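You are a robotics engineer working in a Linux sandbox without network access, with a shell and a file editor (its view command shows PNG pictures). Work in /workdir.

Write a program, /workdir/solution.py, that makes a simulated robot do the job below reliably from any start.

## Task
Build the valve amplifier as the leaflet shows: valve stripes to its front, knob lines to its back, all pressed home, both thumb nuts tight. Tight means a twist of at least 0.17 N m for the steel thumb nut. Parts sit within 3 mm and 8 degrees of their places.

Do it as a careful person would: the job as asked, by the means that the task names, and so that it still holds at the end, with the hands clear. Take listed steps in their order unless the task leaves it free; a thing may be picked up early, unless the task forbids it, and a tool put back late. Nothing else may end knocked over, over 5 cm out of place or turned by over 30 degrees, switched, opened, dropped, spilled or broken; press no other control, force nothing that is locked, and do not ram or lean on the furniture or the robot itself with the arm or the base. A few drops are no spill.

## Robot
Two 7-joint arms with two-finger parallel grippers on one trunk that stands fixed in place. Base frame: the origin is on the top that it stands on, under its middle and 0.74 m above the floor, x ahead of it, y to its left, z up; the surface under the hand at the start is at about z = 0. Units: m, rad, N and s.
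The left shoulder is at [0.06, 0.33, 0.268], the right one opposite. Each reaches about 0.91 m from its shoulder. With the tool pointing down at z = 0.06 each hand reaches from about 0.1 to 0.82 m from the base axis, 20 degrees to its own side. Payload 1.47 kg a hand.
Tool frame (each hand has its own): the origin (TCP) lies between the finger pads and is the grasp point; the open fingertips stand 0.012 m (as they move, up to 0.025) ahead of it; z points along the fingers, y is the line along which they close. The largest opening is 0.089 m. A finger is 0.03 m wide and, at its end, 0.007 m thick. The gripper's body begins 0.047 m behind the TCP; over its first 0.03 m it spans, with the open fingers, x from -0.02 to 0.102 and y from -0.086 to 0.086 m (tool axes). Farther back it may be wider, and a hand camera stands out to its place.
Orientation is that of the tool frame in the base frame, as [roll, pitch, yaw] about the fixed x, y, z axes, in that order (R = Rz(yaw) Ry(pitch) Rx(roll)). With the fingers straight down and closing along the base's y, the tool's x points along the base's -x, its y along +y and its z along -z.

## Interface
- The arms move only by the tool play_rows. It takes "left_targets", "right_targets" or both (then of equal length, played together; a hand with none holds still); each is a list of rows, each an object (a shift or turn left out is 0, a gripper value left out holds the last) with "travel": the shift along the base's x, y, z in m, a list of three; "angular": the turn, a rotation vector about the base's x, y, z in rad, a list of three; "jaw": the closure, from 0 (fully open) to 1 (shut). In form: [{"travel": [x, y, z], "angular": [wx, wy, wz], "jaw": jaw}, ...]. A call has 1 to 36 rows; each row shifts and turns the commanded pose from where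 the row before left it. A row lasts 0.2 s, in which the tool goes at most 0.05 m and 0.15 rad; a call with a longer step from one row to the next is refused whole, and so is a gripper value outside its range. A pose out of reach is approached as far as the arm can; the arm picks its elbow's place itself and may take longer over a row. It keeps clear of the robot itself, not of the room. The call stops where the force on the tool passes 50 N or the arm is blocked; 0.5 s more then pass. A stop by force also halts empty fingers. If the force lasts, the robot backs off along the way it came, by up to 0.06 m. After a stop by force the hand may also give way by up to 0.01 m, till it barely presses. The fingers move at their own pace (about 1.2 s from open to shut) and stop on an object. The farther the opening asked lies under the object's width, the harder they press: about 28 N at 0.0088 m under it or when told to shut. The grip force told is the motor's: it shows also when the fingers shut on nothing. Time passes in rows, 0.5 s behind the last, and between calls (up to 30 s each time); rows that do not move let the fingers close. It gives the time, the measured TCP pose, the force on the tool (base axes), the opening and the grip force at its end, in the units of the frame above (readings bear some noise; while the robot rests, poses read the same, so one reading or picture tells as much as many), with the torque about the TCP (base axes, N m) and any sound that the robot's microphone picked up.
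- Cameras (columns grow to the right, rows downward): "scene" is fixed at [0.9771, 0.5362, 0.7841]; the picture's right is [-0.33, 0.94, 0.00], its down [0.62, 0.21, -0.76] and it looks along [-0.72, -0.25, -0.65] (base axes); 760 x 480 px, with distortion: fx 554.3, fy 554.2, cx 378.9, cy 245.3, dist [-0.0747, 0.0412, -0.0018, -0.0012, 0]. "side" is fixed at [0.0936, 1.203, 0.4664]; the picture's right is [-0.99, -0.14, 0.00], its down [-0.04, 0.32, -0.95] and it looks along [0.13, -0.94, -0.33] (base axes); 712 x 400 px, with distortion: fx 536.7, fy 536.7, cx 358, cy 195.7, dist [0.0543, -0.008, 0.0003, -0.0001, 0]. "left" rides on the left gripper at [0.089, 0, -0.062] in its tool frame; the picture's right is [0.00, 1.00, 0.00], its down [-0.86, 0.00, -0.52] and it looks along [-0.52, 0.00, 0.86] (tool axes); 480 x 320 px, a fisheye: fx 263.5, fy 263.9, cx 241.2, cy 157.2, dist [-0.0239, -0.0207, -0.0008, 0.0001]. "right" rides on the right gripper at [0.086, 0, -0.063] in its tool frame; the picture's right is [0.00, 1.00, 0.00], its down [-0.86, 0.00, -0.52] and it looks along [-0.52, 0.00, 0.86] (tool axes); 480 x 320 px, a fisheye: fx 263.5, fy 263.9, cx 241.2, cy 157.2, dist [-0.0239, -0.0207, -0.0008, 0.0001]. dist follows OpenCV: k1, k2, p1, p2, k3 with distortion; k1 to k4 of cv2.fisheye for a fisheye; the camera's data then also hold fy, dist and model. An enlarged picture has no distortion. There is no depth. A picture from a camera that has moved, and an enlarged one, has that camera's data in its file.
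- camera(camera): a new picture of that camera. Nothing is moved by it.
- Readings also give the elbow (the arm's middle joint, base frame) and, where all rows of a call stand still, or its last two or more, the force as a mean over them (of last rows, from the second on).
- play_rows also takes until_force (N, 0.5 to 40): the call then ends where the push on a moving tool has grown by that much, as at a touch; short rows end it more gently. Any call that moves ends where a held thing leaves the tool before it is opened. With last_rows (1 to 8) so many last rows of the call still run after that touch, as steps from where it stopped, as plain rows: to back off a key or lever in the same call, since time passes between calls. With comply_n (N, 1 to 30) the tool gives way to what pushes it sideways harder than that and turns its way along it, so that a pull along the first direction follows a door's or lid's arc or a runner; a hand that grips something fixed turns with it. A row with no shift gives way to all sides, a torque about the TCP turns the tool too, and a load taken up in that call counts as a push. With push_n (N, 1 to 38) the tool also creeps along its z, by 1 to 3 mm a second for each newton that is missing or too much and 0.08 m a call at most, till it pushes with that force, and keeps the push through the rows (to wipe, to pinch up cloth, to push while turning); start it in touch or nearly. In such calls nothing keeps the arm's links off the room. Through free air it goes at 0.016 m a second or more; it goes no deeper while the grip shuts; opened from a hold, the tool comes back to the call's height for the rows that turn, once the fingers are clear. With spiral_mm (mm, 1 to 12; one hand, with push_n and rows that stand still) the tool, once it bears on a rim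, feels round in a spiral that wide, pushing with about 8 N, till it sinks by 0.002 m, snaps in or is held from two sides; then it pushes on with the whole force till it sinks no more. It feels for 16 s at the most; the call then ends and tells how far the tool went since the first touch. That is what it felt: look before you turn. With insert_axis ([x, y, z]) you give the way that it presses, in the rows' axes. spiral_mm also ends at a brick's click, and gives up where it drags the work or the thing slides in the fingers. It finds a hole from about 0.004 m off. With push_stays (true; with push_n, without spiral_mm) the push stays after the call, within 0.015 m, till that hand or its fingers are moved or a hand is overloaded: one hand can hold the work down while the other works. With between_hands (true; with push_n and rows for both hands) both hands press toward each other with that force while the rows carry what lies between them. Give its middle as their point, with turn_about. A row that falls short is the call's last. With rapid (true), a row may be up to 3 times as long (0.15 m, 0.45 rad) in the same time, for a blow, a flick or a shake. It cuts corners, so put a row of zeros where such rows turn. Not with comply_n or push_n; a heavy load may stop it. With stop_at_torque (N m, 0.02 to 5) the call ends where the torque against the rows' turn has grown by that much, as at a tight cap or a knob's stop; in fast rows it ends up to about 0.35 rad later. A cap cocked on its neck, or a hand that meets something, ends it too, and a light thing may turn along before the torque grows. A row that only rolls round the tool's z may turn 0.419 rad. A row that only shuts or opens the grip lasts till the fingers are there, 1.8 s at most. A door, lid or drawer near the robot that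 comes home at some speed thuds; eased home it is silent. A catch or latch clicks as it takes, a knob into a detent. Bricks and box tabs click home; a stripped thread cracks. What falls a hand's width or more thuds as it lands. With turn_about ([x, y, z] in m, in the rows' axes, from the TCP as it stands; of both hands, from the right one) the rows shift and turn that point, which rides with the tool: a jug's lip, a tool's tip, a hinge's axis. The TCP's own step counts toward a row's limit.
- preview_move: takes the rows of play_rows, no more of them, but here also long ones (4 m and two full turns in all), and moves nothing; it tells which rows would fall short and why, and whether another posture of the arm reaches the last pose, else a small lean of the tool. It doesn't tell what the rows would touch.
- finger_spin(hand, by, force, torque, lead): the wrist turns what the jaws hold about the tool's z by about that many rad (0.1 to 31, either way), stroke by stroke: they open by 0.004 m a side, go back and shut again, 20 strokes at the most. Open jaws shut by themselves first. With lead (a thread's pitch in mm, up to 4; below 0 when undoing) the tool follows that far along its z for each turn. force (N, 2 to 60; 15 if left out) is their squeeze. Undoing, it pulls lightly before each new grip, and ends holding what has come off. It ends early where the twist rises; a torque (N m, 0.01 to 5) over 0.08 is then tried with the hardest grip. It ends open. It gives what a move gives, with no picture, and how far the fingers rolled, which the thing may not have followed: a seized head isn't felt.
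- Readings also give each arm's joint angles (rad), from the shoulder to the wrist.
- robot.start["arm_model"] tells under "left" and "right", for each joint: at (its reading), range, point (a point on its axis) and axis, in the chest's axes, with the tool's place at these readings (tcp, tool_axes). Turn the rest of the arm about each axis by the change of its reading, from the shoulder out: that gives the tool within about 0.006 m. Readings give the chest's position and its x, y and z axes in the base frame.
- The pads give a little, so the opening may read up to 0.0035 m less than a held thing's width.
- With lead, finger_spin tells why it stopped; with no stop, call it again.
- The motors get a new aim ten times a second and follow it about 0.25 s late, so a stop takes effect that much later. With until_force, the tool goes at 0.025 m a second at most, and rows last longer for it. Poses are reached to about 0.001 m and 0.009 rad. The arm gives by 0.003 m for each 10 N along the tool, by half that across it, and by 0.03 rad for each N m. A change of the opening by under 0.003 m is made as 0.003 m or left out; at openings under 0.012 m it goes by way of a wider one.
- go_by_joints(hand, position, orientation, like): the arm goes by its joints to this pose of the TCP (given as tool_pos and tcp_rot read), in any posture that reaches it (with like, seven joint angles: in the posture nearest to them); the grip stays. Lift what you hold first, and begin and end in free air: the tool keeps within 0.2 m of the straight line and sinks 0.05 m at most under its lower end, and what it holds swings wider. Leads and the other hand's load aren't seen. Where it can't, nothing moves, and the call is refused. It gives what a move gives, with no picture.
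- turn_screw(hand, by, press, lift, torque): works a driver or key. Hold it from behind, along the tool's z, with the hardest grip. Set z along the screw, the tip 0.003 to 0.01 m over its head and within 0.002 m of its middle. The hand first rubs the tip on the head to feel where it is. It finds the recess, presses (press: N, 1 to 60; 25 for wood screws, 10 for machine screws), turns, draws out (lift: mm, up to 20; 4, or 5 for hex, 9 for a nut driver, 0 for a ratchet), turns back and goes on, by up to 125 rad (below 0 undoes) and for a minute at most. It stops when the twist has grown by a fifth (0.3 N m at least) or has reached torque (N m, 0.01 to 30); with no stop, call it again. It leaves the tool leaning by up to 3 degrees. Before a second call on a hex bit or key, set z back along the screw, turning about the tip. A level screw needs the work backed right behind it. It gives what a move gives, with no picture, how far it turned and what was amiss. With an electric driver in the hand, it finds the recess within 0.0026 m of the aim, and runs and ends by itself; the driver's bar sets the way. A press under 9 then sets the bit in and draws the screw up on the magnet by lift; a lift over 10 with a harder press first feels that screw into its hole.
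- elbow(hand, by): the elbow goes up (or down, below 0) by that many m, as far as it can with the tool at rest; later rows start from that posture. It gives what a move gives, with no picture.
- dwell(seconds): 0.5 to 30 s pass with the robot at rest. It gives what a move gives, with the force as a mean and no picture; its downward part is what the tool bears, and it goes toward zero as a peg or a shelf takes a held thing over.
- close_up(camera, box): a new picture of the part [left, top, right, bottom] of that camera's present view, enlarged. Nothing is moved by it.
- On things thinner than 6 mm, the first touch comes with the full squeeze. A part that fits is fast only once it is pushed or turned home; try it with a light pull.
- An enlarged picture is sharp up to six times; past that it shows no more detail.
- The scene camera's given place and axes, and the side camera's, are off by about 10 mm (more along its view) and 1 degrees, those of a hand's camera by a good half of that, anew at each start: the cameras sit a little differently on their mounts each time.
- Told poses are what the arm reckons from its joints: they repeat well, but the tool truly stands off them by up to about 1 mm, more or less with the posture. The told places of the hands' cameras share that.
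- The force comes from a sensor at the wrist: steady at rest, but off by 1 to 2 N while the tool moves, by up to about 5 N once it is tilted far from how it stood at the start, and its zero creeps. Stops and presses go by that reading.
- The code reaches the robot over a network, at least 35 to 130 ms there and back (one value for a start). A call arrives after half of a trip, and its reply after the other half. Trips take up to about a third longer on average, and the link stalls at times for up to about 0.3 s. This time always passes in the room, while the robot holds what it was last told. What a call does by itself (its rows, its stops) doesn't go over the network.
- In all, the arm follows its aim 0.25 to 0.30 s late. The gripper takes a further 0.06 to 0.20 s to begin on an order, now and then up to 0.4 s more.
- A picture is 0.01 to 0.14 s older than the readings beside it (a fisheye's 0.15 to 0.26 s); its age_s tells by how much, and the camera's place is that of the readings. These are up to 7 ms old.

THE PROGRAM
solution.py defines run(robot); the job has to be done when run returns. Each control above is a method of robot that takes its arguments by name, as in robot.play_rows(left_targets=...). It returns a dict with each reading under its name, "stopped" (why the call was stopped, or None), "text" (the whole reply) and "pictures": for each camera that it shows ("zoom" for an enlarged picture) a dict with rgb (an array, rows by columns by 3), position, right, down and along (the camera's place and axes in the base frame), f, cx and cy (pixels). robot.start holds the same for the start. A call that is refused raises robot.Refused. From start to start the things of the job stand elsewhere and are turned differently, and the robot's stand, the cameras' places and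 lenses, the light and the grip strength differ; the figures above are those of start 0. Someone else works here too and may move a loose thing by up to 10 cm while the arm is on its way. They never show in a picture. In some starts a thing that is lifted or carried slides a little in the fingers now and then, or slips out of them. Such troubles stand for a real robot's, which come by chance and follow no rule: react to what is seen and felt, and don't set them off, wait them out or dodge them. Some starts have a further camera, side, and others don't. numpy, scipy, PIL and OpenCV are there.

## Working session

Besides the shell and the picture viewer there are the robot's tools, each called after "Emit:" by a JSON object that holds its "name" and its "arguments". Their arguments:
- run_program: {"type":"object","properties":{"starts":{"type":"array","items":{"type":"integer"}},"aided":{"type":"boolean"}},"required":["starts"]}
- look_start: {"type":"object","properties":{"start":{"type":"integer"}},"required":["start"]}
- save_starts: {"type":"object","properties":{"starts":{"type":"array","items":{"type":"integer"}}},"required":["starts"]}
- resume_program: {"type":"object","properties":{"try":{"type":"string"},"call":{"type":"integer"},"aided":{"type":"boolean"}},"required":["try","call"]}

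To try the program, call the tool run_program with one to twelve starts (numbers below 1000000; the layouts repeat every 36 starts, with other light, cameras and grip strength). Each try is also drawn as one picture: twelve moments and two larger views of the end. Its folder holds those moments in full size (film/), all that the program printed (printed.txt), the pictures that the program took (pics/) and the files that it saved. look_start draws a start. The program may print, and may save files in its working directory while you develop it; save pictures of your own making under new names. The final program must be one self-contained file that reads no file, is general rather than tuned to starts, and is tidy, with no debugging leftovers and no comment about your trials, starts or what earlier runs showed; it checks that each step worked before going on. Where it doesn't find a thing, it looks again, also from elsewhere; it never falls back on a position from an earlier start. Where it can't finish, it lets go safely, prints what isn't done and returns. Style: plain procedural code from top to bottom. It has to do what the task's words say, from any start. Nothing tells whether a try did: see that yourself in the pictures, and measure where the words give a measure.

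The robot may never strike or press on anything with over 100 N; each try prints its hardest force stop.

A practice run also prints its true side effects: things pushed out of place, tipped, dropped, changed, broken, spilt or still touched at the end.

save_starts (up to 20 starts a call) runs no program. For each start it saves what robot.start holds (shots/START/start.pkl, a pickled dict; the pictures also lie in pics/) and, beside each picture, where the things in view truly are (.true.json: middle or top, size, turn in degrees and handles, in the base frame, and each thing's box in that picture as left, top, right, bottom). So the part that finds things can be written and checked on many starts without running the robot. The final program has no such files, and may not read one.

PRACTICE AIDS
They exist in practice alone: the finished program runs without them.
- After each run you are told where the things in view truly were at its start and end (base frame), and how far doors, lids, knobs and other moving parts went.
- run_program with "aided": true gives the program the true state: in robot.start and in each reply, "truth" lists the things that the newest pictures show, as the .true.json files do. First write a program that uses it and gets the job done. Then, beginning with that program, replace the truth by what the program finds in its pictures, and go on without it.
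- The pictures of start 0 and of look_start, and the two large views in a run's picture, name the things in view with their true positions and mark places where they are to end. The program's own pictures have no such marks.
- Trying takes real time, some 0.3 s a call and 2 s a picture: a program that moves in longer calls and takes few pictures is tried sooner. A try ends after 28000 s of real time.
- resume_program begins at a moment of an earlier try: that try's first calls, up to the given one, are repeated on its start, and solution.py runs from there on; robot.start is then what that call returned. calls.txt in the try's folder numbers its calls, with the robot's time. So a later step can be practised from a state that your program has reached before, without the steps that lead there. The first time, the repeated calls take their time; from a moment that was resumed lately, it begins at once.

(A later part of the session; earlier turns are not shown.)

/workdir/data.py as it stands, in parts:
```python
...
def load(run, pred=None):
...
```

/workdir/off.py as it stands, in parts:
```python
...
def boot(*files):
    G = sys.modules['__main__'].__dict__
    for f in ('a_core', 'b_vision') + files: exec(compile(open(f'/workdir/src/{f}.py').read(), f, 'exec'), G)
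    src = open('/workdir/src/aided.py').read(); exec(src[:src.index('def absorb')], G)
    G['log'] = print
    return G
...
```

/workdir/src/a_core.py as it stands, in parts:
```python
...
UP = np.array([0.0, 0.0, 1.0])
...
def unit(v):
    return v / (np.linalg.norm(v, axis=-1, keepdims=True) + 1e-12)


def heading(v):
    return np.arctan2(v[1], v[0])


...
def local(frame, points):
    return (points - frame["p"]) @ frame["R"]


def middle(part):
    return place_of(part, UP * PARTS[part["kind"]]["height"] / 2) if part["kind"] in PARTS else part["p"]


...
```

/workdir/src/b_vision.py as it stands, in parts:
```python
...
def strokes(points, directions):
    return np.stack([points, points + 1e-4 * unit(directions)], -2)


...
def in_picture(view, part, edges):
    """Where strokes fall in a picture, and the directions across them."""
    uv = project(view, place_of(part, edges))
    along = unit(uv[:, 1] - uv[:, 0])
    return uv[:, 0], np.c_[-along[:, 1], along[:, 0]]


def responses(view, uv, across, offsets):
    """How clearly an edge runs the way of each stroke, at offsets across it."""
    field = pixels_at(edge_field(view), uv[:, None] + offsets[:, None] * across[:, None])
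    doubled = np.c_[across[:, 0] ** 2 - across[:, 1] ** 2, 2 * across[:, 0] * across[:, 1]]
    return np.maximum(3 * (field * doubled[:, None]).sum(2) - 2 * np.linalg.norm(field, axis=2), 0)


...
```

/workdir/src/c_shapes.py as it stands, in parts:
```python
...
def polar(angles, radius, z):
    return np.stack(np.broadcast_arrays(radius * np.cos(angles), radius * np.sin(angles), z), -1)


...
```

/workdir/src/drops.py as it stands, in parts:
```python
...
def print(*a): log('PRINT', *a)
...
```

```bash
cd /workdir && cat src/a_core.py | tail -n +331
```

```text
            act("go_by_joints", hand=hand, **goal)
        except Setback:
            continue
        S.aim[hand] = tool(hand)
        S.parked.discard(hand)
        return True
    return False


def swing(hand, p, psi, lean=0.0):
    """Goes to a high pose by the joints, with a stop halfway if need be."""
    azimuth = (bearing(hand, S.aim[hand][0]) + bearing(hand, p)) / 2
    halfway = S.shoulder[hand] + 0.4 * compass(azimuth) + 0.08 * UP
    if not by_joints(hand, p, psi, lean):
        if not (by_joints(hand, halfway, azimuth, 0.0) and by_joints(hand, p, psi, lean)):
            raise Setback(f"the {hand} arm finds no way there")


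def park(hand):
    if hand not in S.parked:
        azimuth = side(hand) * 1.45
        swing(hand, S.shoulder[hand] + 0.4 * compass(azimuth) + 0.06 * UP, azimuth)
        S.parked.add(hand)


def take_turn(hand):
    """Only one arm is over the work at a time."""
    park(other(hand))


# ---------------------------------------------------------------- keeping clear

def hand_boxes(width):
    """The gripper as boxes (low and high corners) in the tool frame, for y above 0."""
    tip = fingertip(width)
    w = width / 2
    knuckle = np.interp(width, [0, 0.029, 0.049, OPEN], [0.050, 0.065, 0.073, 0.086])
    return np.array([
        [[-0.016, w, tip - 0.040], [0.016, w + 0.007, tip]],
        [[-0.009, w, tip - 0.045], [0.009, w + 0.014, tip - 0.009]],
        [[-0.015, w, tip - 0.065], [0.015, w + 0.021, tip - 0.040]],
        [[-0.009, 0, tip - 0.090], [0.009, (w + 0.021 + knuckle) / 2, tip - 0.050]],
        [[-0.009, 0, tip - 0.110], [0.009, knuckle, tip - 0.058]],
        [[-0.026, 0, -0.100], [0.028, 0.052, -0.042]],
        [[-0.038, 0, -0.200], [0.038, 0.054, -0.090]],
        [[-0.055, 0, -0.300], [0.055, 0.060, -0.160]],
        [[-0.056, 0, -0.125], [0.000, 0.018, -0.075]],
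        [[0.070, 0, -0.105], [0.110, 0.016, -0.060]],
        [[0.030, 0, -0.125], [0.090, 0.008, -0.085]]])


def finger_boxes(width):
    boxes = hand_boxes(width)[:4]
    return np.vstack([boxes, np.sort(boxes * [1, -1, 1], axis=1)])


def fingertip(width):
    return np.interp(width, [0, 0.03, 0.05, 0.07, OPEN], [0.025, 0.0245, 0.0225, 0.0185, 0.012])


def block(low, high, step=0.006):
    """Points on the top and sides of a box."""
    axes = [np.linspace(a, b, int((b - a) / step) + 2) for a, b in zip(low, high)]
    points = np.stack(np.meshgrid(*axes), -1).reshape(-1, 3)
    return points[(points == high).any(1) | (points[:, :2] == low[:2]).any(1)]


def column(x, y, radius, low, high, step=0.006):
    """Points on an upright cylinder."""
    around = np.linspace(0, 2 * np.pi, max(8, int(7 * radius / step)), endpoint=False)
    rings = [(radius, z) for z in np.linspace(low, high, int((high - low) / step) + 2)]
    rings += [(r, z) for r in np.arange(0, radius, 1.5 * step) for z in (low, high)]
    return np.vstack([np.c_[x + r * np.cos(around), y + r * np.sin(around), around * 0 + z] for r, z in rings])


def build_hulls():
    hulls = {kind: column(0, 0, part["radius"], 0, part["height"]) for kind, part in PARTS.items()}
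    hulls["guard"] = np.vstack([block([-0.16, -0.022, 0], [0.16, 0.022, 0.0025])]
                               + [block([-0.13, y, 0], [0.13, y + 0.002, 0.012]) for y in (-0.022, 0.02)])
    hulls["chassis"] = np.vstack(
        [block([-0.16, -0.095, 0], [0.16, 0.095, DECK], 0.008),
         column(MAINS, FRONT_ROW, 0.012, DECK, 0.078), column(PILOT, FRONT_ROW, 0.005, DECK, 0.065)]
        + [block(*box) for box in TRANSFORMERS]
        + [column(x, 0, 0.017, DECK, SOCKET_TOP) for x in SOCKETS]
        + [column(x, FRONT_ROW, 0.003, DECK, 0.066) for x in DIALS]
        + [column(x, 0, 0.006, DECK, 0.155, 0.004) for x in POSTS]
        + [column(x, 0, 0.003, 0.155, POST_TOP, 0.004) for x in POSTS])
    hulls["cup"] = column(0, 0, 0.0145, 0, 0.012)
    slope = turn([LEAFLET_SLOPE, 0, 0])
    face = block([-0.21, 0, -0.001], [0.21, 0.297, 0], 0.01)
    border = face[(abs(face[:, 0]) == 0.21) | (face[:, 1] == 0.297)] @ slope.T
    hulls["leaflet"] = np.vstack([face] + [border * [1, 1, share] @ slope for share in np.arange(0, 1, 0.06)])
    hulls["shoulder"] = np.vstack([column(0, 0, 0.062, 0, 0.17, 0.01), column(0, 0, 0.07, 0.17, 0.34, 0.01)])
    return hulls


HULLS = build_hulls()
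BOXES = {kind: np.array([[HULLS[kind].min(0), HULLS[kind].max(0)]]) * [0.9, 0.9, 1] for kind in PARTS}
BOXES["guard"] = np.array([[[-0.16, -0.022, 0], [0.16, 0.022, 0.002]]])
BOXES["leaflet"] = np.array([[[-0.21, 0, -0.17], [0.21, 0.297, -0.003]]])
BOXES["chassis"] = np.array([[[-0.159, -0.094, 0], [0.159, 0.094, 0.049]]] + [list(box) for box in TRANSFORMERS]
                            + [[[x - 0.006, -0.006, DECK], [x + 0.006, 0.006, 0.154]] for x in POSTS])


def known_things():
    return [t for t in (S.chassis, S.leaflet) if t] + S.loose + [seated(kind, seat) for _, kind, seat in S.fitted]


def obstacles(but=None):
    """Points on everything known to stand on the table."""
    clouds = [place_of(t, HULLS[t["kind"]]) for t in known_things() if t is not but]
    clouds += [place_of(t, HULLS["cup"]) for t in S.cups]
    posts = [HULLS["shoulder"] + np.r_[p[:2], 0] for p in (*S.shoulder.values(), S.chest)]
    return np.vstack(clouds + posts).astype(np.float32)


def seated(kind, seat):
    return thing(kind, place_of(S.chassis, seat), S.chassis["R"])


def clearance(cloud, p, psi, lean, width, load=None):
    """The least gap between the cloud and the hand with its load; 0.03 m counts as plenty."""
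    R = orient(psi, lean)
    local = (cloud[apart(cloud, p) < (0.2 if abs(lean) < 0.2 else 0.34)] - p) @ R
    local[:, 1] = abs(local[:, 1])
    boxes = hand_boxes(width)
    if load:
        hull = place_of(load, HULLS[load["kind"]])
        boxes = np.r_[boxes, [[hull.min(0), hull.max(0)]]]
    local = local[((local > boxes[:, 0].min(0) - 0.03) & (local < boxes[:, 1].max(0) + 0.03)).all(1)]
    boxes[:, 0, 1] = np.where(boxes[:, 0, 1] > 0, boxes[:, 0, 1], -1.0)
    beyond = np.maximum(boxes[:, None, 0] - local, local - boxes[:, None, 1])
    gaps = np.linalg.norm(np.maximum(beyond, 0), axis=2) + np.minimum(beyond.max(2), 0)
    return gaps.min(initial=0.03)


def travel(hand, p, psi, lean=0.0, width=None):
    """Goes up, across and down to a pose, no higher than it takes to clear everything."""
    cloud, load = obstacles(), S.held[hand]
    if clearance(cloud, p, psi, lean, opening(hand) if width is None else width, load) < -0.002:
        raise Setback(f"there is no room for the {hand} hand")
    take_turn(hand)
    twist = Rotation.from_matrix(S.aim[hand][1] @ orient(psi, lean).T).magnitude()
    far = apart(S.aim[hand][0], p) > 0.045 or twist > 0.7
    slumped = load is None and abs(S.now[hand + "_joint angles"][2]) > 0.7
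    if hand in S.parked or far and (slumped or is_tilted(lean) or is_tilted(attitude(hand)[1])):
        swing(hand, np.r_[p[:2], max(p[2], HIGH)], psi, lean)
    here, now = S.aim[hand][0], attitude(hand)
    span = max(opening(hand), width or 0)
    over_valves = (0.12 + (PARTS[load["kind"]]["grip"] if load else 0.025)) * (apart(here, p) > 0.045)
    for height in np.arange(min(max(here[2], p[2], over_valves), 0.36), 0.37, 0.015):
        start, end = np.r_[here[:2], max(height, here[2])], np.r_[p[:2], max(height, p[2])]
        if here[2] > p[2] + 0.03 and height < here[2] + 0.001:
            end[2] = max((here[2] + p[2]) / 2, over_valves)
        poses = poses_between(hand, (start, *now), [(end, psi, lean)], 0.015)
        need = min(0.012, clearance(cloud, start, *now, span, load) - 0.001,
                   clearance(cloud, end, psi, lean, span, load) - 0.001)
        if all(clearance(cloud, *pose, span, load) >= max(need, 0.004) for pose in poses):
            break
    move(hand, [(start, *now), (end, psi, lean), (p, psi, lean)], width=width)


def strain(hand, p, psi, lean):
    """How awkward a nearly upright pose is for an arm: 0 is easy, 1 is at its limit."""
    shoulder = S.shoulder[hand]
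    wrist = p - WRIST * orient(psi, lean)[:, 2]
    out = apart(wrist, shoulder)
    farthest = 0.076 + np.sqrt(max(0.652 ** 2 - (wrist[2] + 0.05 - shoulder[2]) ** 2, 0))
    widest_turn = np.interp(apart(p, shoulder), [0.135, 0.16, 0.185, 0.21], [0.55, 1.05, 2.2, 2.9])
    stretch = (out - farthest + 0.1) / 0.08
    return max(0.0, stretch + (stretch > 1), (0.22 - out) / 0.055,
               (abs(wrist_turn(hand, p, psi)) - widest_turn + 0.5) / 0.5,
               (0.33 - apart(p, S.shoulder[other(hand)])) / 0.08)


def awkwardness(hand, cloud, p, psi, lean, width):
    """A cost for a pose, from the arm's strain and from how near the hand comes to things."""
    effort = strain(hand, p, psi, lean)
    if effort > 1.5:
        return 100.0 + effort
    gap = clearance(cloud, p, psi, lean, width)
    return 2 * effort ** 2 + 10 * (effort > 1) + 300 * max(0, 0.012 - gap) + 100 * (gap < 0.001)


def tilted_awkwardness(hand, cloud, p, psi, lean, width):
    """The same for a hand at any lean, whose wrist and forearm may come low."""
    gap = clearance(cloud, p, psi, lean, width)
    if gap < -0.001:
        return 100.0
    cost = 300 * max(0, 0.008 - gap) + 25 * (gap < 0.001)
    low, high = np.array(S.arms[hand]["range"]).T
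    for height in (p[2], (p[2] + HIGH) / 2, HIGH):
        q, reached = posture(hand, np.r_[p[:2], height], psi, lean)
        if not reached:
            return 100.0
        joints = forward(hand, q)[3]
        links = np.vstack([np.linspace(joints[3], joints[4], 7)[2:], np.linspace(joints[5], joints[6], 3)])
        room = min(links[:, 2].min() - 0.03, cdist(links, cloud[::7]).min()) - 0.06
        slack = min((q - low).min(), (high - q).min(), abs(q[5]), q[3] - 0.5, apart(p, S.shoulder[other(hand)]))
        cost += 150 * max(0, 0.02 - room) + 8 * max(0, 0.35 - slack)
    return cost


def best_spread(cloud, p, psi, lean, width):
    """The opening that keeps the fingers farthest from both a part this wide and its neighbours."""
    return max(width + np.array([0.02, 0.014, 0.008]), key=lambda spread: clearance(cloud, p, psi, lean, spread))


def fingertips(p, psi, lean, width):
    return p + np.array([[0, y * (width / 2 + 0.004), fingertip(width)] for y in (-1, 1)]) @ orient(psi, lean).T


def rebuff(part, *pose):
    """A cost for putting the fingertips near where they have met something beside this part."""
    bumps = np.reshape(part.get("bumps", []), (-1, 1, 3))
    return 300 * np.maximum(0, 0.02 - apart(fingertips(*pose), bumps)).sum()


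def underside(lean, width):
    """How far the hand's lowest corner is over the TCP."""
    return (hand_boxes(width) * orient(0.0, lean)[2]).min(1).sum(1).min()


def lowest(part):
    return place_of(part, HULLS[part["kind"]])[:, 2].min()


# ---------------------------------------------------------------- the hand cameras

def axes_of(picture):
    return np.c_[picture["right"], picture["down"], picture["along"]]


def trimmed(p, R, trim):
    return p + R @ trim[:3], R @ turn(trim[3:])


def camera_at(hand, p, R):
    """The hand's camera, as a picture without pixels, with the tool at this pose."""
    offset, axes = S.mount[hand]
    at, axes = trimmed(p + R @ offset, R @ axes, S.trim[hand])
    lens = S.lens[hand]
    return dict(at=at, axes=axes, f=lens["f"], fy=lens["fy"], cx=lens["cx"], cy=lens["cy"], dist=lens["dist"])


def project(view, points):
    d = (points - view["at"].astype(points.dtype)) @ view["axes"].astype(points.dtype)
    if view["dist"] is None:
        scale = 1 / np.maximum(d[..., 2], 1e-3)
    else:
        r = np.hypot(d[..., 0], d[..., 1]) + 1e-9
        t = np.arctan2(r, d[..., 2])
        k = [float(v) for v in view["dist"]]
        tt = np.minimum(t * t, 1.7)
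        scale = t * (1 + tt * (k[0] + tt * (k[1] + tt * (k[2] + tt * k[3])))) / r
    return np.stack([view["f"] * scale * d[..., 0] + view["cx"], view["fy"] * scale * d[..., 1] + view["cy"]], -1)


def snapshot(hand, box=None):
    """A picture of the hand's camera, or of a part of its view."""
    if box is None:
        picture = act("camera", camera=hand)["pictures"][hand]
    else:
        picture = act("close_up", camera=hand, box=[int(v) for v in box])["pictures"]["zoom"]
    told = (np.array(picture["position"]), axes_of(picture))
    at, axes = trimmed(*told, S.trim[hand])
    R = told[1] @ S.mount[hand][1].T
    frame = dict(p=told[0] - R @ S.mount[hand][0], R=R)
    return dict(at=at, axes=axes, told=told, hand=hand, rgb=picture["rgb"], cache={}, tool=frame,
                screens=[(frame, finger_boxes(opening(hand)))], f=float(picture["f"]),
                fy=float(picture.get("fy", picture["f"])), cx=float(picture["cx"]), cy=float(picture["cy"]),
                dist=picture["dist"] if box is None else None)


def zoom(hand, points, margin):
    """An enlarged picture that takes in the points and a margin round them."""
    view = camera_at(hand, *tool(hand))
    points = np.atleast_2d(points)
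    uv = project(view, points)
    height, width = S.lens[hand]["rgb"].shape[:2]
    pad = view["f"] * margin / np.linalg.norm(points - view["at"], axis=1).min()
    half = np.clip(np.ptp(uv, axis=0).max() / 2 + pad, 36, height / 2 - 1)
    centre = np.clip((uv.min(0) + uv.max(0)) / 2, half, [width - half, height - half])
    return snapshot(hand, np.r_[centre - half, centre + half])


def viewpoint(hand, target, psi, lean, distance):
    """Where the TCP has to be for the camera to look at the target."""
    R = orient(psi, lean)
    offset, axes = S.mount[hand]
    return target - R @ (axes[:, 2] * distance + offset)
```

```bash
cd /workdir && cat src/b_vision.py; cat src/dev.py; cat g.sh p.sh lint.py
```

```text
# ---------------------------------------------------------------- outlines
# An outline is an array of short strokes, each a point on an edge and a second one just along it.

def strokes(points, directions):
    return np.stack([points, points + 1e-4 * unit(directions)], -2)


def ring(x, y, z, radius, step=0.0008):
    angles = np.linspace(0, 2 * np.pi, max(10, int(2 * np.pi * radius / step)), endpoint=False)
    out = np.c_[np.cos(angles), np.sin(angles), 0 * angles]
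    return strokes(np.array([x, y, z]) + radius * out, np.cross(UP, out))


def line(a, b, step=0.0015):
    a, b = np.array(a), np.array(b)
    count = int(np.linalg.norm(b - a) / step) + 1
    return strokes(a + np.outer((np.arange(count) + 0.5) / count, b - a), b - a)


def frame_lines(x0, x1, y0, y1, z, step=0.0015):
    corners = [(x0, y0, z), (x1, y0, z), (x1, y1, z), (x0, y1, z)]
    return np.vstack([line(corners[k - 1], corners[k], step) for k in range(4)])


def lathe(profile):
    """Points and normals on a grid over a turned surface, given as (z, r) from the foot up."""
    corners = np.array(profile)
    rows = []
    for a, b in zip(corners[:-1], corners[1:]):
        normal = unit(np.array([a[1] - b[1], b[0] - a[0]]))
        rows += [np.r_[point, normal] for point in np.linspace(a, b, int(np.linalg.norm(b - a) / 0.001) + 2)]
    z, r, up, out = np.array(rows).T[..., None, None]
    angles = np.linspace(0, 2 * np.pi, 72, endpoint=False)
    radial = np.c_[np.cos(angles), np.sin(angles), 0 * angles]
    return r * radial + z * UP, out * radial + up * UP


def silhouette(surface, eye):
    points, normals = surface
    facing = ((eye - points) * normals).sum(-1)
    found = []
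    for axis in (0, 1):
        beyond = np.roll(facing, -1, axis)
        crossing = facing * beyond < 0
        crossing[-1] &= axis == 1
        share = (facing[crossing] / (facing - beyond)[crossing])[:, None]
        p, n = (v[crossing] + share * (np.roll(v, -1, axis)[crossing] - v[crossing]) for v in surface)
        found.append(strokes(p, np.cross(n, eye - p)))
    return np.vstack(found)


def outline(kind, eye):
    """The edges of a thing that show from a point, in the thing's own frame."""
    edges = EDGES[kind]
    if kind not in PROFILES:
        return edges
    edges = np.vstack([edges] + [silhouette(surface, eye) for surface in SURFACES[kind]])
    edges = edges[np.hypot(edges[:, 0, 0], edges[:, 0, 1]) > 0.002]
    ray = edges[:, :1] + unit(eye - edges[:, :1]) * np.array([1, 2, 4, 7, 11, 16, 22, 29, 36, 43, 50])[:, None] * 1e-3
    z, r = np.array(PROFILES[kind]).T
    inside = np.hypot(ray[..., 0], ray[..., 1]) < np.interp(ray[..., 2], z, r, 0, 0) - 0.0003
    return edges[~inside.any(1)]


def in_frame(view, points, border=3):
    uv = project(view, points)
    return ((uv > border) & (uv < np.array(view["rgb"].shape[1::-1]) - 1 - border)).all(-1)


def hidden(view, points):
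    """Which points lie behind the view's screens, each a frame with boxes in it."""
    mask = np.zeros(len(points), bool)
    for frame, boxes in view["screens"]:
        start = local(frame, points)
        ray = local(frame, view["at"]) - start + 1e-9
        for low, high in boxes:
            a, b = (low - start) / ray, (high - start) / ray
            mask |= np.maximum(np.minimum(a, b).max(1), 0) < np.minimum(np.maximum(a, b).min(1), 1)
    return mask


def screened(view, but=None):
    """The view with the known things as screens that hide what lies behind them."""
    near = [t for t in known_things() if t is not but
            and (t["kind"] not in TURNED or in_frame(view, middle(t), -0.06 / pixel_size(view, t["p"])))]
    return dict(view, screens=view["screens"] + [(t, BOXES[t["kind"]]) for t in near])


def thinned(view, part, spacing):
    """The part's outline with a stroke every few pixels, in no order."""
    edges = outline(part["kind"], local(part, view["at"]))
    edges = edges[np.random.default_rng(0).permutation(len(edges))]
    cells = (project(view, place_of(part, edges[:, 0])) // spacing) @ [1, 10000]
    return edges[np.sort(np.unique(cells, return_index=True)[1])]


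def visible_edges(view, part):
    edges = thinned(view, part, 4.0)
    edges = edges[in_frame(view, place_of(part, edges[:, 0]))]
    return edges[~hidden(view, place_of(part, edges[:, 0]))]


# ---------------------------------------------------------------- fitting outlines to pictures

UNSEEN = dict(score=0.0, proof=0.0, evidence=0.0)


def edge_field(view):
    """For each pixel the doubled direction across its edge, as long as the edge is clear (0 to 1)."""
    cache = view["cache"]
    if "field" not in cache:
        image = cv2.GaussianBlur(view["rgb"].astype(np.float32), (0, 0), 1.0)
        gx, gy = cv2.Sobel(image, -1, 1, 0) / 8, cv2.Sobel(image, -1, 0, 1) / 8
        doubled = np.dstack([(gx * gx - gy * gy).sum(2), (2 * gx * gy).sum(2)])
        doubled = cv2.GaussianBlur(doubled, (0, 0), 0.6)
        energy = np.linalg.norm(doubled, axis=2)
        slope = np.sqrt(energy)
        ridge = np.maximum(slope - 0.8 * cv2.GaussianBlur(slope, (0, 0), 3), 0)
        floor = 1.2 * np.quantile(slope, 0.3) + 0.004 * image.mean(2)
        clarity = ridge / (cv2.dilate(ridge, np.ones((3, 3))) + floor)
        cache["field"] = doubled * (clarity / (energy + 1e-9))[..., None]
    return cache["field"]


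def pixels_at(image, uv):
    uv = uv.astype(np.float32)
    return cv2.remap(image, uv[..., 0], uv[..., 1], cv2.INTER_LINEAR, borderMode=cv2.BORDER_REPLICATE)


def in_picture(view, part, edges):
    """Where strokes fall in a picture, and the directions across them."""
    uv = project(view, place_of(part, edges))
    along = unit(uv[:, 1] - uv[:, 0])
    return uv[:, 0], np.c_[-along[:, 1], along[:, 0]]


def responses(view, uv, across, offsets):
    """How clearly an edge runs the way of each stroke, at offsets across it."""
    field = pixels_at(edge_field(view), uv[:, None] + offsets[:, None] * across[:, None])
    doubled = np.c_[across[:, 0] ** 2 - across[:, 1] ** 2, 2 * across[:, 0] * across[:, 1]]
    return np.maximum(3 * (field * doubled[:, None]).sum(2) - 2 * np.linalg.norm(field, axis=2), 0)


def pixel_size(view, p):
    return np.linalg.norm(p - view["at"]) / view["f"]


def refine(scene, spread, reach):
    """Finds the parameters that draw outlines onto edges; scene(x) lists the (view, thing) pairs."""
    spread = np.array(spread, float)
    x = np.zeros(len(spread))
    for round_ in range(12):
        pairs = scene(x * spread)
        nudged = [scene((x + 1e-3 * e) * spread) for e in np.eye(len(x))]
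        if round_ % 4 == 0:
            outlines = [visible_edges(view, part) for view, part in pairs]
        normal, pull = np.eye(len(x)), -x
        for k, ((view, part), edges) in enumerate(zip(pairs, outlines)):
            if len(edges) < 8:
                continue
            uv, across = in_picture(view, part, edges)
            width = np.clip(reach * 0.75 ** round_ / pixel_size(view, part["p"]), 1.3, 20)
            offsets = np.arange(-int(2.5 * width), int(2.5 * width) + 1.0)
            votes = responses(view, uv, across, offsets) ** 2 * np.exp(-0.5 * (offsets / width) ** 2)
            total = votes.sum(1) + 1e-6
            weight = total / (total + 0.4) / (1.5 * width) ** 2
            slopes = np.array([((project(n[k][0], place_of(n[k][1], edges[:, 0])) - uv) * across).sum(1)
                               for n in nudged]) / 1e-3
            normal += (slopes * weight) @ slopes.T
            pull += (slopes * weight) @ (votes @ offsets / total) * 1.3
        x = x + np.linalg.solve(normal, pull)
    return x * spread


def agreement(view, part):
    """How the picture bears the outline out: on average (score), in its weakest direction (proof) and in sum."""
    edges = visible_edges(view, part)
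    if len(edges) < 20:
        return UNSEEN
    uv, across = in_picture(view, part, edges)
    slack = max(1.0, 0.0003 / pixel_size(view, part["p"]))
    borne = responses(view, uv, across, np.linspace(-slack, slack, 5)).max(1)
    weights = np.array([(across @ compass(a)[:2]) ** 6 for a in np.arange(6) * np.pi / 6])
    in_view = min(1.0, len(edges) / len(thinned(view, part, 4.0)) / 0.7)
    proof = in_view * (weights @ borne / (weights.sum(1) + 1)).min()
    return dict(score=borne.mean(), proof=proof, evidence=(borne - 0.2).sum())


def shifted(part, shift, rotation=(0, 0, 0)):
    """The part moved, and turned about its middle."""
    R = turn(rotation)
    pivot = middle(part)
    return dict(part, p=pivot + R @ (part["p"] - pivot) + shift, R=R @ part["R"])


def likeness_maps(view, slack):
    """For eight directions: how much more than others it has an edge within slack pixels."""
    cache = view["cache"]
    if slack not in cache:
        field = cv2.GaussianBlur(edge_field(view), (0, 0), 0.8)
        length = np.linalg.norm(field, axis=2)
        disc = cv2.getStructuringElement(cv2.MORPH_ELLIPSE, (2 * slack + 1, 2 * slack + 1))
        maps = np.array([cv2.dilate(np.maximum(2 * field @ compass(a)[:2].astype(np.float32) - length, 0), disc)
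                         for a in np.arange(8) * np.pi / 4])
        maps = np.array([cv2.GaussianBlur(m, (0, 0), 0.6 * slack) for m in maps - maps.mean(0)])
        maps[:, [0, -1]] = maps[:, :, [0, -1]] = 0
        cache[slack] = maps
    return cache[slack]


def sheen_maps(view):
    """For eight directions: where something grey shades across it, as a metal tube does."""
    cache = view["cache"]
    if "sheen" not in cache:
        image = cv2.GaussianBlur(view["rgb"].astype(np.float32), (0, 0), 1.5) + 4
        grey = np.log(image.mean(2))
        gx, gy = cv2.Sobel(grey, -1, 1, 0) / 8, cv2.Sobel(grey, -1, 0, 1) / 8
        neutral = image.min(2) > 0.58 * image.max(2)
        field = np.dstack([gx * gx - gy * gy, 2 * gx * gy]) / (gx * gx + gy * gy + 0.015 ** 2)[..., None]
        maps = np.array([np.where(neutral, field @ compass(a)[:2].astype(np.float32), -0.5)
                         for a in np.arange(8) * np.pi / 4], np.float32)
        maps[:, [0, -1]] = maps[:, :, [0, -1]] = 0
        cache["sheen"] = maps
    return cache["sheen"]


def standout_maps(view):
    """Where the colour differs from that of the wider surroundings; the same for all directions."""
    cache = view["cache"]
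    if "standout" not in cache:
        small = cv2.medianBlur(cv2.resize(view["rgb"], None, fx=0.25, fy=0.25, interpolation=cv2.INTER_AREA), 31)
        ground = cv2.resize(small, view["rgb"].shape[1::-1]).astype(np.float32)
        ratio = np.log((cv2.GaussianBlur(view["rgb"].astype(np.float32), (0, 0), 1.5) + 10) / (ground + 10))
        cache["standout"] = np.tile(np.tanh(3 * np.ptp(ratio, axis=2) + 1.5 * abs(ratio.mean(2))) ** 2, (8, 1, 1))
    return cache["standout"]


def lightness_maps(view):
    """Where the picture is lighter (up to 1) or darker (down to -1) than close by; the same for all directions."""
    cache = view["cache"]
    if "lightness" not in cache:
        grey = np.log(view["rgb"].mean(2, np.float32) + 8)
        contrast = np.tanh(3 * (cv2.GaussianBlur(grey, (0, 0), 3) - cv2.GaussianBlur(grey, (0, 0), 14)))
        cache["lightness"] = np.tile(np.pad(contrast[1:-1, 1:-1], 1), (8, 1, 1))
    return cache["lightness"]


def novelty_maps(view):
    """Where the table looks different from an earlier picture taken from the same place."""
    cache = view["cache"]
    if "novelty" not in cache:
        earlier = retrimmed(view["earlier"], S.trim[view["hand"]])
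        corners = grid(0.1, 0.2) + np.r_[view["at"][:2], 0.005]
        warp = cv2.getPerspectiveTransform(*(project(v, corners).astype(np.float32) for v in (earlier, view)))
        before = cv2.warpPerspective(earlier["rgb"], warp, view["rgb"].shape[1::-1], borderMode=cv2.BORDER_REPLICATE)
        now, then = (cv2.GaussianBlur(image.astype(np.float32), (0, 0), 2.0) + 10 for image in (view["rgb"], before))
        change = np.log(now / then)
        change -= np.median(change, (0, 1))
        cache["novelty"] = np.tile(np.tanh(4 * abs(change).max(2)) ** 2, (8, 1, 1))
    return cache["novelty"]


def likeness(view, part, edges, shifts, maps):
    """How well the part's strokes lie on what the maps show, after each of the shifts."""
    if len(edges) < 12:
        return np.zeros(len(shifts))
    across = in_picture(view, part, edges)[1]
    height, width = maps.shape[1:]
    direction = np.round(heading(across.T) * 8 / np.pi).astype(int) % 8
    uv = project(view, place_of(part, edges[:, 0]).astype(np.float32) + shifts[:, None].astype(np.float32)) + 0.5
    u, v = np.clip(uv[..., 0], 0, width - 1).astype(int), np.clip(uv[..., 1], 0, height - 1).astype(int)
    return maps.take((direction * height + v) * width + u).mean(1)


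def grid(reach, step, axes=np.eye(3)[:2]):
    ticks = np.arange(-reach, reach + step / 2, step)
    return np.stack(np.meshgrid(ticks, ticks), -1).reshape(-1, 2) @ axes


def peaks(scores, places, count, gap):
    """The indices of the best scores whose places lie apart."""
    scores, found = np.array(scores), []
    while len(found) < count and scores.max(initial=0) > 0:
        found.append(scores.argmax())
        scores[np.linalg.norm(places - places[found[-1]], axis=1) < gap] = 0
    return found


def fit(view, part, spread, reach, axes=np.eye(3)):
    """Refines a pose; spread tells how far it may be off along and round the three axes."""
    def moved(x):
        return shifted(part, x[:3] @ axes, x[3:] @ axes)
    best = moved(refine(lambda x: [(view, moved(x))], np.maximum(spread, 1e-6), reach))
    return dict(best, **agreement(view, best))


def triangulated(views, part):
    """The pose that fits several pictures at once."""
    x = refine(lambda x: [(view, shifted(part, x[:3], x[3:])) for view in views], [0.005] * 3 + [0.15] * 3, 0.002)
    return shifted(part, x[:3], x[3:])


def locate(view, guesses, reach, spread, tries=3, axes=np.eye(3)):
    """The best fit within reach, along the first two axes, of any of the guessed poses."""
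    step = max(reach / 12, 0.0006)
    shifts = grid(reach, step, axes[:2])
    maps = likeness_maps(view, int(np.clip(round(step / pixel_size(view, guesses[0]["p"])), 2, 8)))
    scores = np.concatenate([likeness(view, guess, visible_edges(view, guess)[:120], shifts, maps) for guess in guesses])
    poses = [(guess, shift) for guess in guesses for shift in shifts]
    places = np.vstack([np.c_[shifts + guess["p"], np.tile(0.02 * guess["R"].ravel(), (len(shifts), 1))]
                        for guess in guesses])
    fits = [fit(view, shifted(*poses[k]), spread, 1.5 * step, axes) for k in peaks(scores, places, tries, 3 * step)]
    return max(fits, key=lambda part: part["score"], default=dict(guesses[0], **UNSEEN))


def track(view, part, spread, reach, others=(), axes=np.eye(3)):
    """The part near where it is expected, unless it shows clearly better farther off."""
    near = fit(view, part, spread, 0.0015, axes)
    far = locate(view, [part, *others], reach, np.r_[np.maximum(spread[:2], 0.002), spread[2:]], 3, axes)
    return far if far["score"] > near["score"] + 0.06 else near


def retrimmed(view, trim):
    at, axes = trimmed(*view["told"], trim)
    return dict(view, at=at, axes=axes)


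def solve_trim(sightings, centre):
    """How the camera truly sits on the hand, and where the chassis stands, from its fits in several views."""
    anchors = np.array([[centre + x, y, z] for x in (-0.05, 0.05) for y, z in ((0.01, SOCKET_TOP), (FRONT_ROW, DECK))])
    spread = np.r_[[0.006] * 3, [0.01] * 3, 0.05, 0.05, 0.0005, 0.1, ([0.0004] * 3 + [0.0015] * 3) * len(sightings)]

    def misfit(scaled):
        x = scaled * spread
        points = place_of(shifted(S.chassis, x[6:9], UP * x[9]), anchors)
        gaps = [project(retrimmed(view, x[:6] + wobble), points) - project(view, place_of(seen, anchors))
                for (view, seen), wobble in zip(sightings, x[10:].reshape(-1, 6))]
        return np.r_[np.ravel(gaps) / 0.4, scaled]

    x = least_squares(misfit, np.zeros(len(spread))).x * spread
    return x[:6], shifted(S.chassis, x[6:9] * [1, 1, 0], UP * x[9])


# ======== development wrapper ========
import pickle, sys, time, traceback, builtins, re
_LOG = open('log.txt', 'w')
_PICS = open('pics.pkl', 'wb')
_N = [0]
TRUTH = {}
NAMES = {'cream knob': 'knob', 'red lamp cap': 'cap', 'short valve': 'short', 'tall valve': 'tall', 'fat valve': 'fat', 'valve shield': 'shield', 'valve guard': 'guard', 'steel thumb nut': 'nut', 'amplifier chassis': 'chassis'}
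def _true(kind, p):
    out = []
    for t in TRUTH.get('last') or []:
        if NAMES.get(t['name']) == kind:
            c = np.array(t['centre']); out.append((np.linalg.norm(c - p), c, t['yaw'], t['tilt']))
    return min(out, key=lambda a: a[0]) if out else None
def _desc(t):
    if not t or 'kind' not in t: return 'nothing'
    m = middle(t); tilt = np.degrees(np.arccos(np.clip(t['R'][2, 2], -1, 1))); yaw = np.degrees(heading(t['R'][:, 0]))
    s = f"{t['kind']} sc {t.get('score', 0):.2f}/{t.get('proof', 0):.2f} at {m.round(4).tolist()} yaw {yaw:.0f} tilt {tilt:.0f}"
    tr = _true(t['kind'], m)
    if tr:
        e = (m - tr[1]) * 1000 * ([1, 1, 0] if t['kind'] == 'chassis' else 1)
        s += f" ERR {e.round(1).tolist()} yaw {np.degrees(wrap(np.radians(yaw - tr[2]))):.1f} truetilt {tr[3]}"
    return s
def log(*a):
    builtins.print(f"[{S.now['time_s']:.0f}s c{_N[0]}]", *[np.round(x, 4).tolist() if isinstance(x, (np.ndarray, np.floating, float)) else x for x in a], file=_LOG, flush=True)
def print(*a):
    log('PRINT', *a); builtins.print(f"{S.now['time_s']:.0f}s", *[str(x)[:130] for x in a])
def _stack(skip):
    return [f.name for f in traceback.extract_stack()[:-2] if f.name not in skip + ('run', 'carry_out', 'succeeds', '<module>', '<listcomp>', 'wrapped') and not f.name.startswith('_')]
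_act, _snapshot, _run = act, snapshot, run
def act(control, **a):
    _N[0] += 1
    r = _act(control, **a)
    if 'truth' in r: TRUTH['last'] = r['truth']
    if control not in ('camera', 'close_up', 'preview_move'):
        h = a.get('hand') or ('left' if 'left_targets' in a else 'right')
        extra = ' '.join(l for l in r['text'].split('\n') if not l.startswith(('left_', 'right_', 'chest', 'time_s', 'stops so far')) and 'joints allow' not in l)
        extra = re.sub(r'the commanded pose.*|stopped in row \d+ \(\w+ hand\):', '', extra).replace('the force on the tool changed by as much as was asked', 'TOUCH').replace('tool went since the first touch', 'went')
        log(' .', '/'.join(_stack(('play', 'move'))[-2:]), h[0], r[h + '_tool_pos'], 'F', r[h + '_wrist_force'], 'w', r[h + '_gripper_width'], 'q3,7', r[h + '_joint angles'][2], r[h + '_joint angles'][6], extra[:230])
    return r
def snapshot(hand, box=None):
    v = _snapshot(hand, box)
    d = dict(v, cache={}, rgb=cv2.imencode('.png', v['rgb'])[1], truth=TRUTH.get('last'), stack=_stack(('zoom', 'close_look')), call=_N[0], time=S.now['time_s'], opening=opening(hand),
             state=dict(trim=dict(S.trim), chassis=S.chassis, leaflet=S.leaflet, loose=S.loose, fitted=S.fitted, held=S.held, vacated=S.vacated, cups=S.cups, calibrated=S.calibrated))
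    pickle.dump(d, _PICS); _PICS.flush()
    return v
def _wrap(name, after):
    f = globals()[name]
    def wrapped(*a, **k):
        r = f(*a, **k); after(r, *a); return r
    globals()[name] = wrapped
_wrap('confirmed', lambda r, g, *a: log('CONFIRMED', _desc(r), 'guess %.2f' % g['score']))
_wrap('calibrate', lambda r, h: log('CALIB', h, S.trim[h] * 1000, _desc(S.chassis)))
_wrap('recognise', lambda r, v, g: log('RECOGNISE', g['kind'], 'T' * (not is_upright(g)), '%.2f' % g.get('score', 0), middle(g).round(3), '->', _desc(r)))
_wrap('survey', lambda r: log('STOCK', sorted(t['kind'] + '(T)' * (not is_upright(t)) for t in S.loose), 'leaflet', S.leaflet and S.leaflet['p'], 'cpu', time.process_time()))
_wrap('examine', lambda r, h, p: log('EXAMINE', _desc(p)))
_wrap('read_mark', lambda r, *a: log('  mark %.2f yaw %.1f' % (r[1], np.degrees(heading(r[0]['R'][:, 0])))))
_wrap('choose_grasp', lambda r, p, s: log('  grasp', r[0], r[1], np.degrees(r[2:4]).round(), r[4]))
_wrap('choose_toppled_hold', lambda r, p: log('  HOLD', r[0], r[1], 'psi %.0f lean %.2f w %.3f'%(np.degrees(r[3]['psi']), r[2], r[3]['width']), 'mid', middle(r[3]).round(3), 'stand %.1f' % release_pose(r[3], np.zeros(3), 0.)[3]))
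_wrap('inspect_load', lambda r, h, *a: log('LOAD', _desc(carried(h)), 'in tool', S.held[h]['p'] * 1000))
_wrap('recheck_chassis', lambda r, *a: log('CHASSIS', _desc(r)))
_wrap('inspect_seat', lambda r, h, k, s: log('SEAT', _desc(r), 'MISS', (local(seated(k, s), r['p']) * 1000).round(1), 'skew %.1f' % np.degrees(wrap(heading(r['R'][:, 0]) - heading(S.chassis['R'][:, 0])))))
_wrap('carry_out', lambda r, n, k, s: log('DONE', n, 'snap' * S.snapped))
def run(robot):
    t0 = time.time()
    pickle.dump({k: v for k, v in robot.start.items()}, open('start.pkl', 'wb'))
    try:
        _run(robot)
    finally:
        log('END cpu', time.process_time(), 'real', time.time() - t0)
def _nospin(hand, seat):
    let_go(hand); inspect_seat(hand, 'nut', seat)
# f RUN FROM TO : condensed log, only sightings near the truth
f(){ grep -v '^\[[0-9]*s c[0-9]*\]  \.' runs/$1/log.txt | grep -v 'CHASSIS\|  mark\|  grasp\|cup sc' | sed 's/ yaw [-0-9.]* truetilt/ tt/' | awk "/$2/{f=1} f{print} /$3/{if(f)exit}" | python -c "
import sys,re
for l in sys.stdin:
    m=re.search(r'ERR \[(.*?)\]',l)
    if m and 'RECOG' in l and max(abs(float(x)) for x in m.group(1).split(','))>25: continue
    l=re.sub(r'(RECOGNISE.*?) \[.*?\] ->',r'\1 ->',l); l=re.sub(r'(0\.\d{3})\d',r'\1',l)
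    print(l.rstrip()[:${4:-150}])"; }
p () 
{ 
    awk -v a=$2 -v b=$3 '{match($2,/c[0-9]+/); n=substr($2,RSTART+1,RLENGTH-1)+0; if(n>=a&&n<=b) print}' runs/$1/log.txt | sed 's/the commanded pose.*//; s/stopped in row [0-9]* (left hand)://' | cut -c1-${4:-230};
    echo
}
import symtable,builtins,sys,re
src=open('/workdir/solution.py').read(); top=symtable.symtable(src,'s','exec')
G={s.get_name() for s in top.get_symbols() if s.is_assigned() or s.is_imported() or s.is_namespace()}; used=set()
def walk(t):
    for s in t.get_symbols():
        if s.is_global() and s.is_referenced():
            used.add(s.get_name())
            if s.get_name() not in G and not hasattr(builtins,s.get_name()): print('UNDEFINED',s.get_name(),'in',t.get_name())
        if t.get_type()=='function' and s.is_local() and s.get_name() in G and not s.is_parameter() and '-v' in sys.argv: print('shadow',s.get_name(),'in',t.get_name())
    for c in t.get_children(): walk(c)
walk(top); print('unused:',sorted(G-used-{'run'}))
print('long lines:',[i+1 for i,l in enumerate(src.split('\n')) if len(l)>120][:40])
```

```bash
cd /workdir && export OMP_NUM_THREADS=1 && cat > k13.py <<'E'
from off import *
boot('c_shapes','d_find','e_work')
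def knurling(view, part):
    angles = heading(local(part, view["at"])) + np.linspace(-1.0, 1.0, 40)
    ridges = strokes(polar(angles[:, None], 0.0122, np.array([0.008, 0.011, 0.014])).reshape(-1, 3), UP)
    return responses(view, *in_picture(view, part, ridges), np.array([-1., 0, 1])).max(1).mean()
D=pickle.load(open('k11_0.pkl','rb'))+pickle.load(open('k11_1.pkl','rb'))
rows=[]
for v,s,t in D:
    if s['kind']!='nut' or s['proof']<.15: continue
    tilt=np.degrees(np.arccos(np.clip(s['R'][2,2],-1,1)))
    good=t is not None and abs(tilt-t['tilt'])<20 and np.linalg.norm(middle(s)-t['centre'])<.009
    e=unit(local(s,v['at'])); rows.append((2*good+(t is not None and not good),np.degrees(np.arccos(abs(e[2]))),knurling(v,s),s['score'],s['proof'],tilt,t['tilt'] if t else -1,v['run'][-3:],v['call'],v['stack'][-1][:4]))
for g in(2,1,0):
    r=sorted(x for x in rows if x[0]==g); print('class',g,len(r))
    for x in r:
        if x[1]>45 or g==1 or (g==0 and x[4]>.22): print('   view %.0f knurl %.2f sc %.2f/%.2f tilt %.0f true %.0f'%x[1:7],*x[7:])
E
python k13.py
```

```text
class 2 216
   view 48 knurl 0.30 sc 0.51/0.38 tilt 49 true 50 239 531 exam
   view 50 knurl 0.44 sc 0.48/0.41 tilt 90 true 90 239 448 exam
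   view 52 knurl 0.32 sc 0.50/0.33 tilt 49 true 50 239 527 look
   view 54 knurl 0.41 sc 0.47/0.38 tilt 88 true 90 172 821 exam
   view 55 knurl 0.27 sc 0.41/0.36 tilt 52 true 50 177 238 look
   view 59 knurl 0.53 sc 0.44/0.28 tilt 90 true 90 242 541 look
   view 61 knurl 0.48 sc 0.49/0.38 tilt 89 true 90 172 392 look
   view 62 knurl 0.57 sc 0.48/0.41 tilt 88 true 90 172 605 look
   view 62 knurl 0.55 sc 0.49/0.41 tilt 89 true 90 172 814 look
   view 64 knurl 0.47 sc 0.49/0.31 tilt 88 true 90 241 344 exam
   view 64 knurl 0.51 sc 0.43/0.22 tilt 90 true 90 242 587 look
   view 65 knurl 0.53 sc 0.48/0.35 tilt 89 true 90 234 373 look
   view 65 knurl 0.51 sc 0.46/0.22 tilt 88 true 90 246 546 look
   view 65 knurl 0.47 sc 0.58/0.36 tilt 50 true 50 239 529 look
   view 66 knurl 0.65 sc 0.50/0.39 tilt 90 true 90 172 390 look
   view 66 knurl 0.52 sc 0.47/0.38 tilt 87 true 90 246 685 look
   view 70 knurl 0.44 sc 0.47/0.32 tilt 88 true 90 240 603 look
   view 70 knurl 0.52 sc 0.44/0.31 tilt 89 true 90 238 274 look
   view 70 knurl 0.48 sc 0.47/0.30 tilt 89 true 90 241 342 look
   view 71 knurl 0.58 sc 0.48/0.40 tilt 90 true 90 243 466 look
   view 73 knurl 0.41 sc 0.45/0.36 tilt 90 true 90 239 431 look
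   view 73 knurl 0.49 sc 0.43/0.31 tilt 89 true 90 242 539 look
   view 74 knurl 0.46 sc 0.39/0.32 tilt 90 true 90 241 340 look
   view 75 knurl 0.42 sc 0.37/0.30 tilt 90 true 90 240 601 look
   view 76 knurl 0.54 sc 0.36/0.28 tilt 46 true 50 177 235 look
   view 76 knurl 0.51 sc 0.36/0.28 tilt 89 true 90 242 585 look
   view 77 knurl 0.54 sc 0.39/0.26 tilt 89 true 90 239 441 look
   view 77 knurl 0.48 sc 0.38/0.28 tilt 89 true 90 239 429 look
   view 78 knurl 0.51 sc 0.46/0.37 tilt 89 true 90 239 443 look
   view 87 knurl 0.42 sc 0.46/0.40 tilt 87 true 90 240 614 exam
   view 88 knurl 0.50 sc 0.44/0.38 tilt 89 true 90 172 1368 look
   view 88 knurl 0.50 sc 0.45/0.40 tilt 89 true 90 172 984 look
   view 90 knurl 0.44 sc 0.53/0.49 tilt 88 true 90 172 608 look
   view 90 knurl 0.49 sc 0.48/0.41 tilt 89 true 90 172 1181 look
   view 90 knurl 0.46 sc 0.50/0.45 tilt 88 true 90 172 818 look
class 1 9
   view 15 knurl 0.09 sc 0.36/0.24 tilt 0 true 180 176 105 look
   view 17 knurl 0.03 sc 0.32/0.23 tilt 0 true 180 180 194 look
   view 19 knurl 0.04 sc 0.43/0.31 tilt 0 true 180 176 191 look
   view 25 knurl 0.05 sc 0.36/0.30 tilt 0 true 180 176 193 exam
   view 29 knurl 0.07 sc 0.44/0.34 tilt 0 true 180 180 196 look
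   view 29 knurl 0.04 sc 0.53/0.40 tilt 0 true 180 237 460 look
   view 31 knurl 0.06 sc 0.32/0.20 tilt 0 true 180 176 189 look
   view 34 knurl 0.11 sc 0.44/0.32 tilt 0 true 180 180 198 exam
   view 34 knurl 0.03 sc 0.43/0.37 tilt 177 true 180 232 140 look
class 0 48
   view 5 knurl 0.37 sc 0.81/0.76 tilt 40 true -1 246 671 exam
   view 10 knurl 0.04 sc 0.40/0.30 tilt 45 true -1 237 250 look
   view 16 knurl 0.12 sc 0.37/0.34 tilt 0 true -1 246 533 look
   view 19 knurl 0.00 sc 0.39/0.31 tilt 41 true -1 240 771 look
   view 19 knurl 0.00 sc 0.41/0.29 tilt 36 true -1 172 938 look
   view 20 knurl 0.00 sc 0.40/0.28 tilt 36 true -1 172 525 look
   view 20 knurl 0.00 sc 0.40/0.28 tilt 36 true -1 172 1313 look
   view 20 knurl 0.00 sc 0.39/0.29 tilt 35 true -1 240 527 look
   view 25 knurl 0.11 sc 0.66/0.56 tilt 45 true -1 246 563 look
   view 26 knurl 0.04 sc 0.46/0.34 tilt 44 true -1 172 439 look
   view 26 knurl 0.00 sc 0.39/0.26 tilt 37 true -1 172 1136 look
   view 27 knurl 0.00 sc 0.35/0.24 tilt 37 true -1 240 535 look
   view 31 knurl 0.00 sc 0.38/0.34 tilt 56 true -1 235 279 look
   view 37 knurl 0.00 sc 0.37/0.34 tilt 41 true -1 236 298 look
   view 40 knurl 0.00 sc 0.36/0.34 tilt 42 true -1 240 429 look
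   view 57 knurl 0.13 sc 0.42/0.31 tilt 24 true -1 235 277 look
   view 77 knurl 0.01 sc 0.36/0.16 tilt 110 true -1 172 795 look
   view 77 knurl 0.01 sc 0.35/0.17 tilt 111 true -1 172 427 look
   view 78 knurl 0.05 sc 0.21/0.16 tilt 42 true -1 179 251 exam
   view 79 knurl 0.01 sc 0.34/0.20 tilt 83 true -1 172 1401 look
   view 83 knurl 0.02 sc 0.34/0.17 tilt 69 true -1 172 1197 look
   view 83 knurl 0.00 sc 0.52/0.22 tilt 90 true -1 240 656 look
   view 85 knurl 0.00 sc 0.49/0.22 tilt 91 true -1 246 751 look
   view 85 knurl 0.00 sc 0.51/0.19 tilt 87 true -1 240 501 look
   view 85 knurl 0.03 sc 0.38/0.25 tilt 71 true -1 172 586 exam
   view 86 knurl 0.06 sc 0.34/0.29 tilt 59 true -1 237 116 look
   view 86 knurl 0.08 sc 0.41/0.33 tilt 79 true -1 246 686 look
   view 86 knurl 0.00 sc 0.51/0.17 tilt 57 true -1 240 499 look
   view 86 knurl 0.02 sc 0.43/0.22 tilt 87 true -1 172 429 look
   view 87 knurl 0.00 sc 0.57/0.21 tilt 112 true -1 246 627 look
   view 87 knurl 0.05 sc 0.37/0.30 tilt 119 true -1 240 415 look
   view 87 knurl 0.04 sc 0.38/0.26 tilt 121 true -1 240 707 look
   view 87 knurl 0.03 sc 0.32/0.23 tilt 92 true -1 172 1201 look
   view 87 knurl 0.09 sc 0.29/0.26 tilt 80 true -1 240 413 look
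   view 87 knurl 0.06 sc 0.35/0.25 tilt 92 true -1 246 667 look
   view 87 knurl 0.05 sc 0.36/0.20 tilt 120 true -1 179 246 look
   view 88 knurl 0.15 sc 0.40/0.21 tilt 92 true -1 172 491 look
   view 88 knurl 0.03 sc 0.47/0.28 tilt 93 true -1 172 1387 look
   view 88 knurl 0.15 sc 0.43/0.20 tilt 115 true -1 246 531 look
   view 89 knurl 0.06 sc 0.50/0.35 tilt 72 true -1 246 561 look
   view 89 knurl 0.02 sc 0.52/0.27 tilt 91 true -1 172 1428 look
   view 90 knurl 0.00 sc 0.52/0.21 tilt 85 true -1 240 471 look
   view 90 knurl 0.02 sc 0.49/0.29 tilt 75 true -1 246 821 look
   view 90 knurl 0.00 sc 0.53/0.25 tilt 87 true -1 246 629 look
   view 90 knurl 0.00 sc 0.53/0.21 tilt 85 true -1 240 658 look
```

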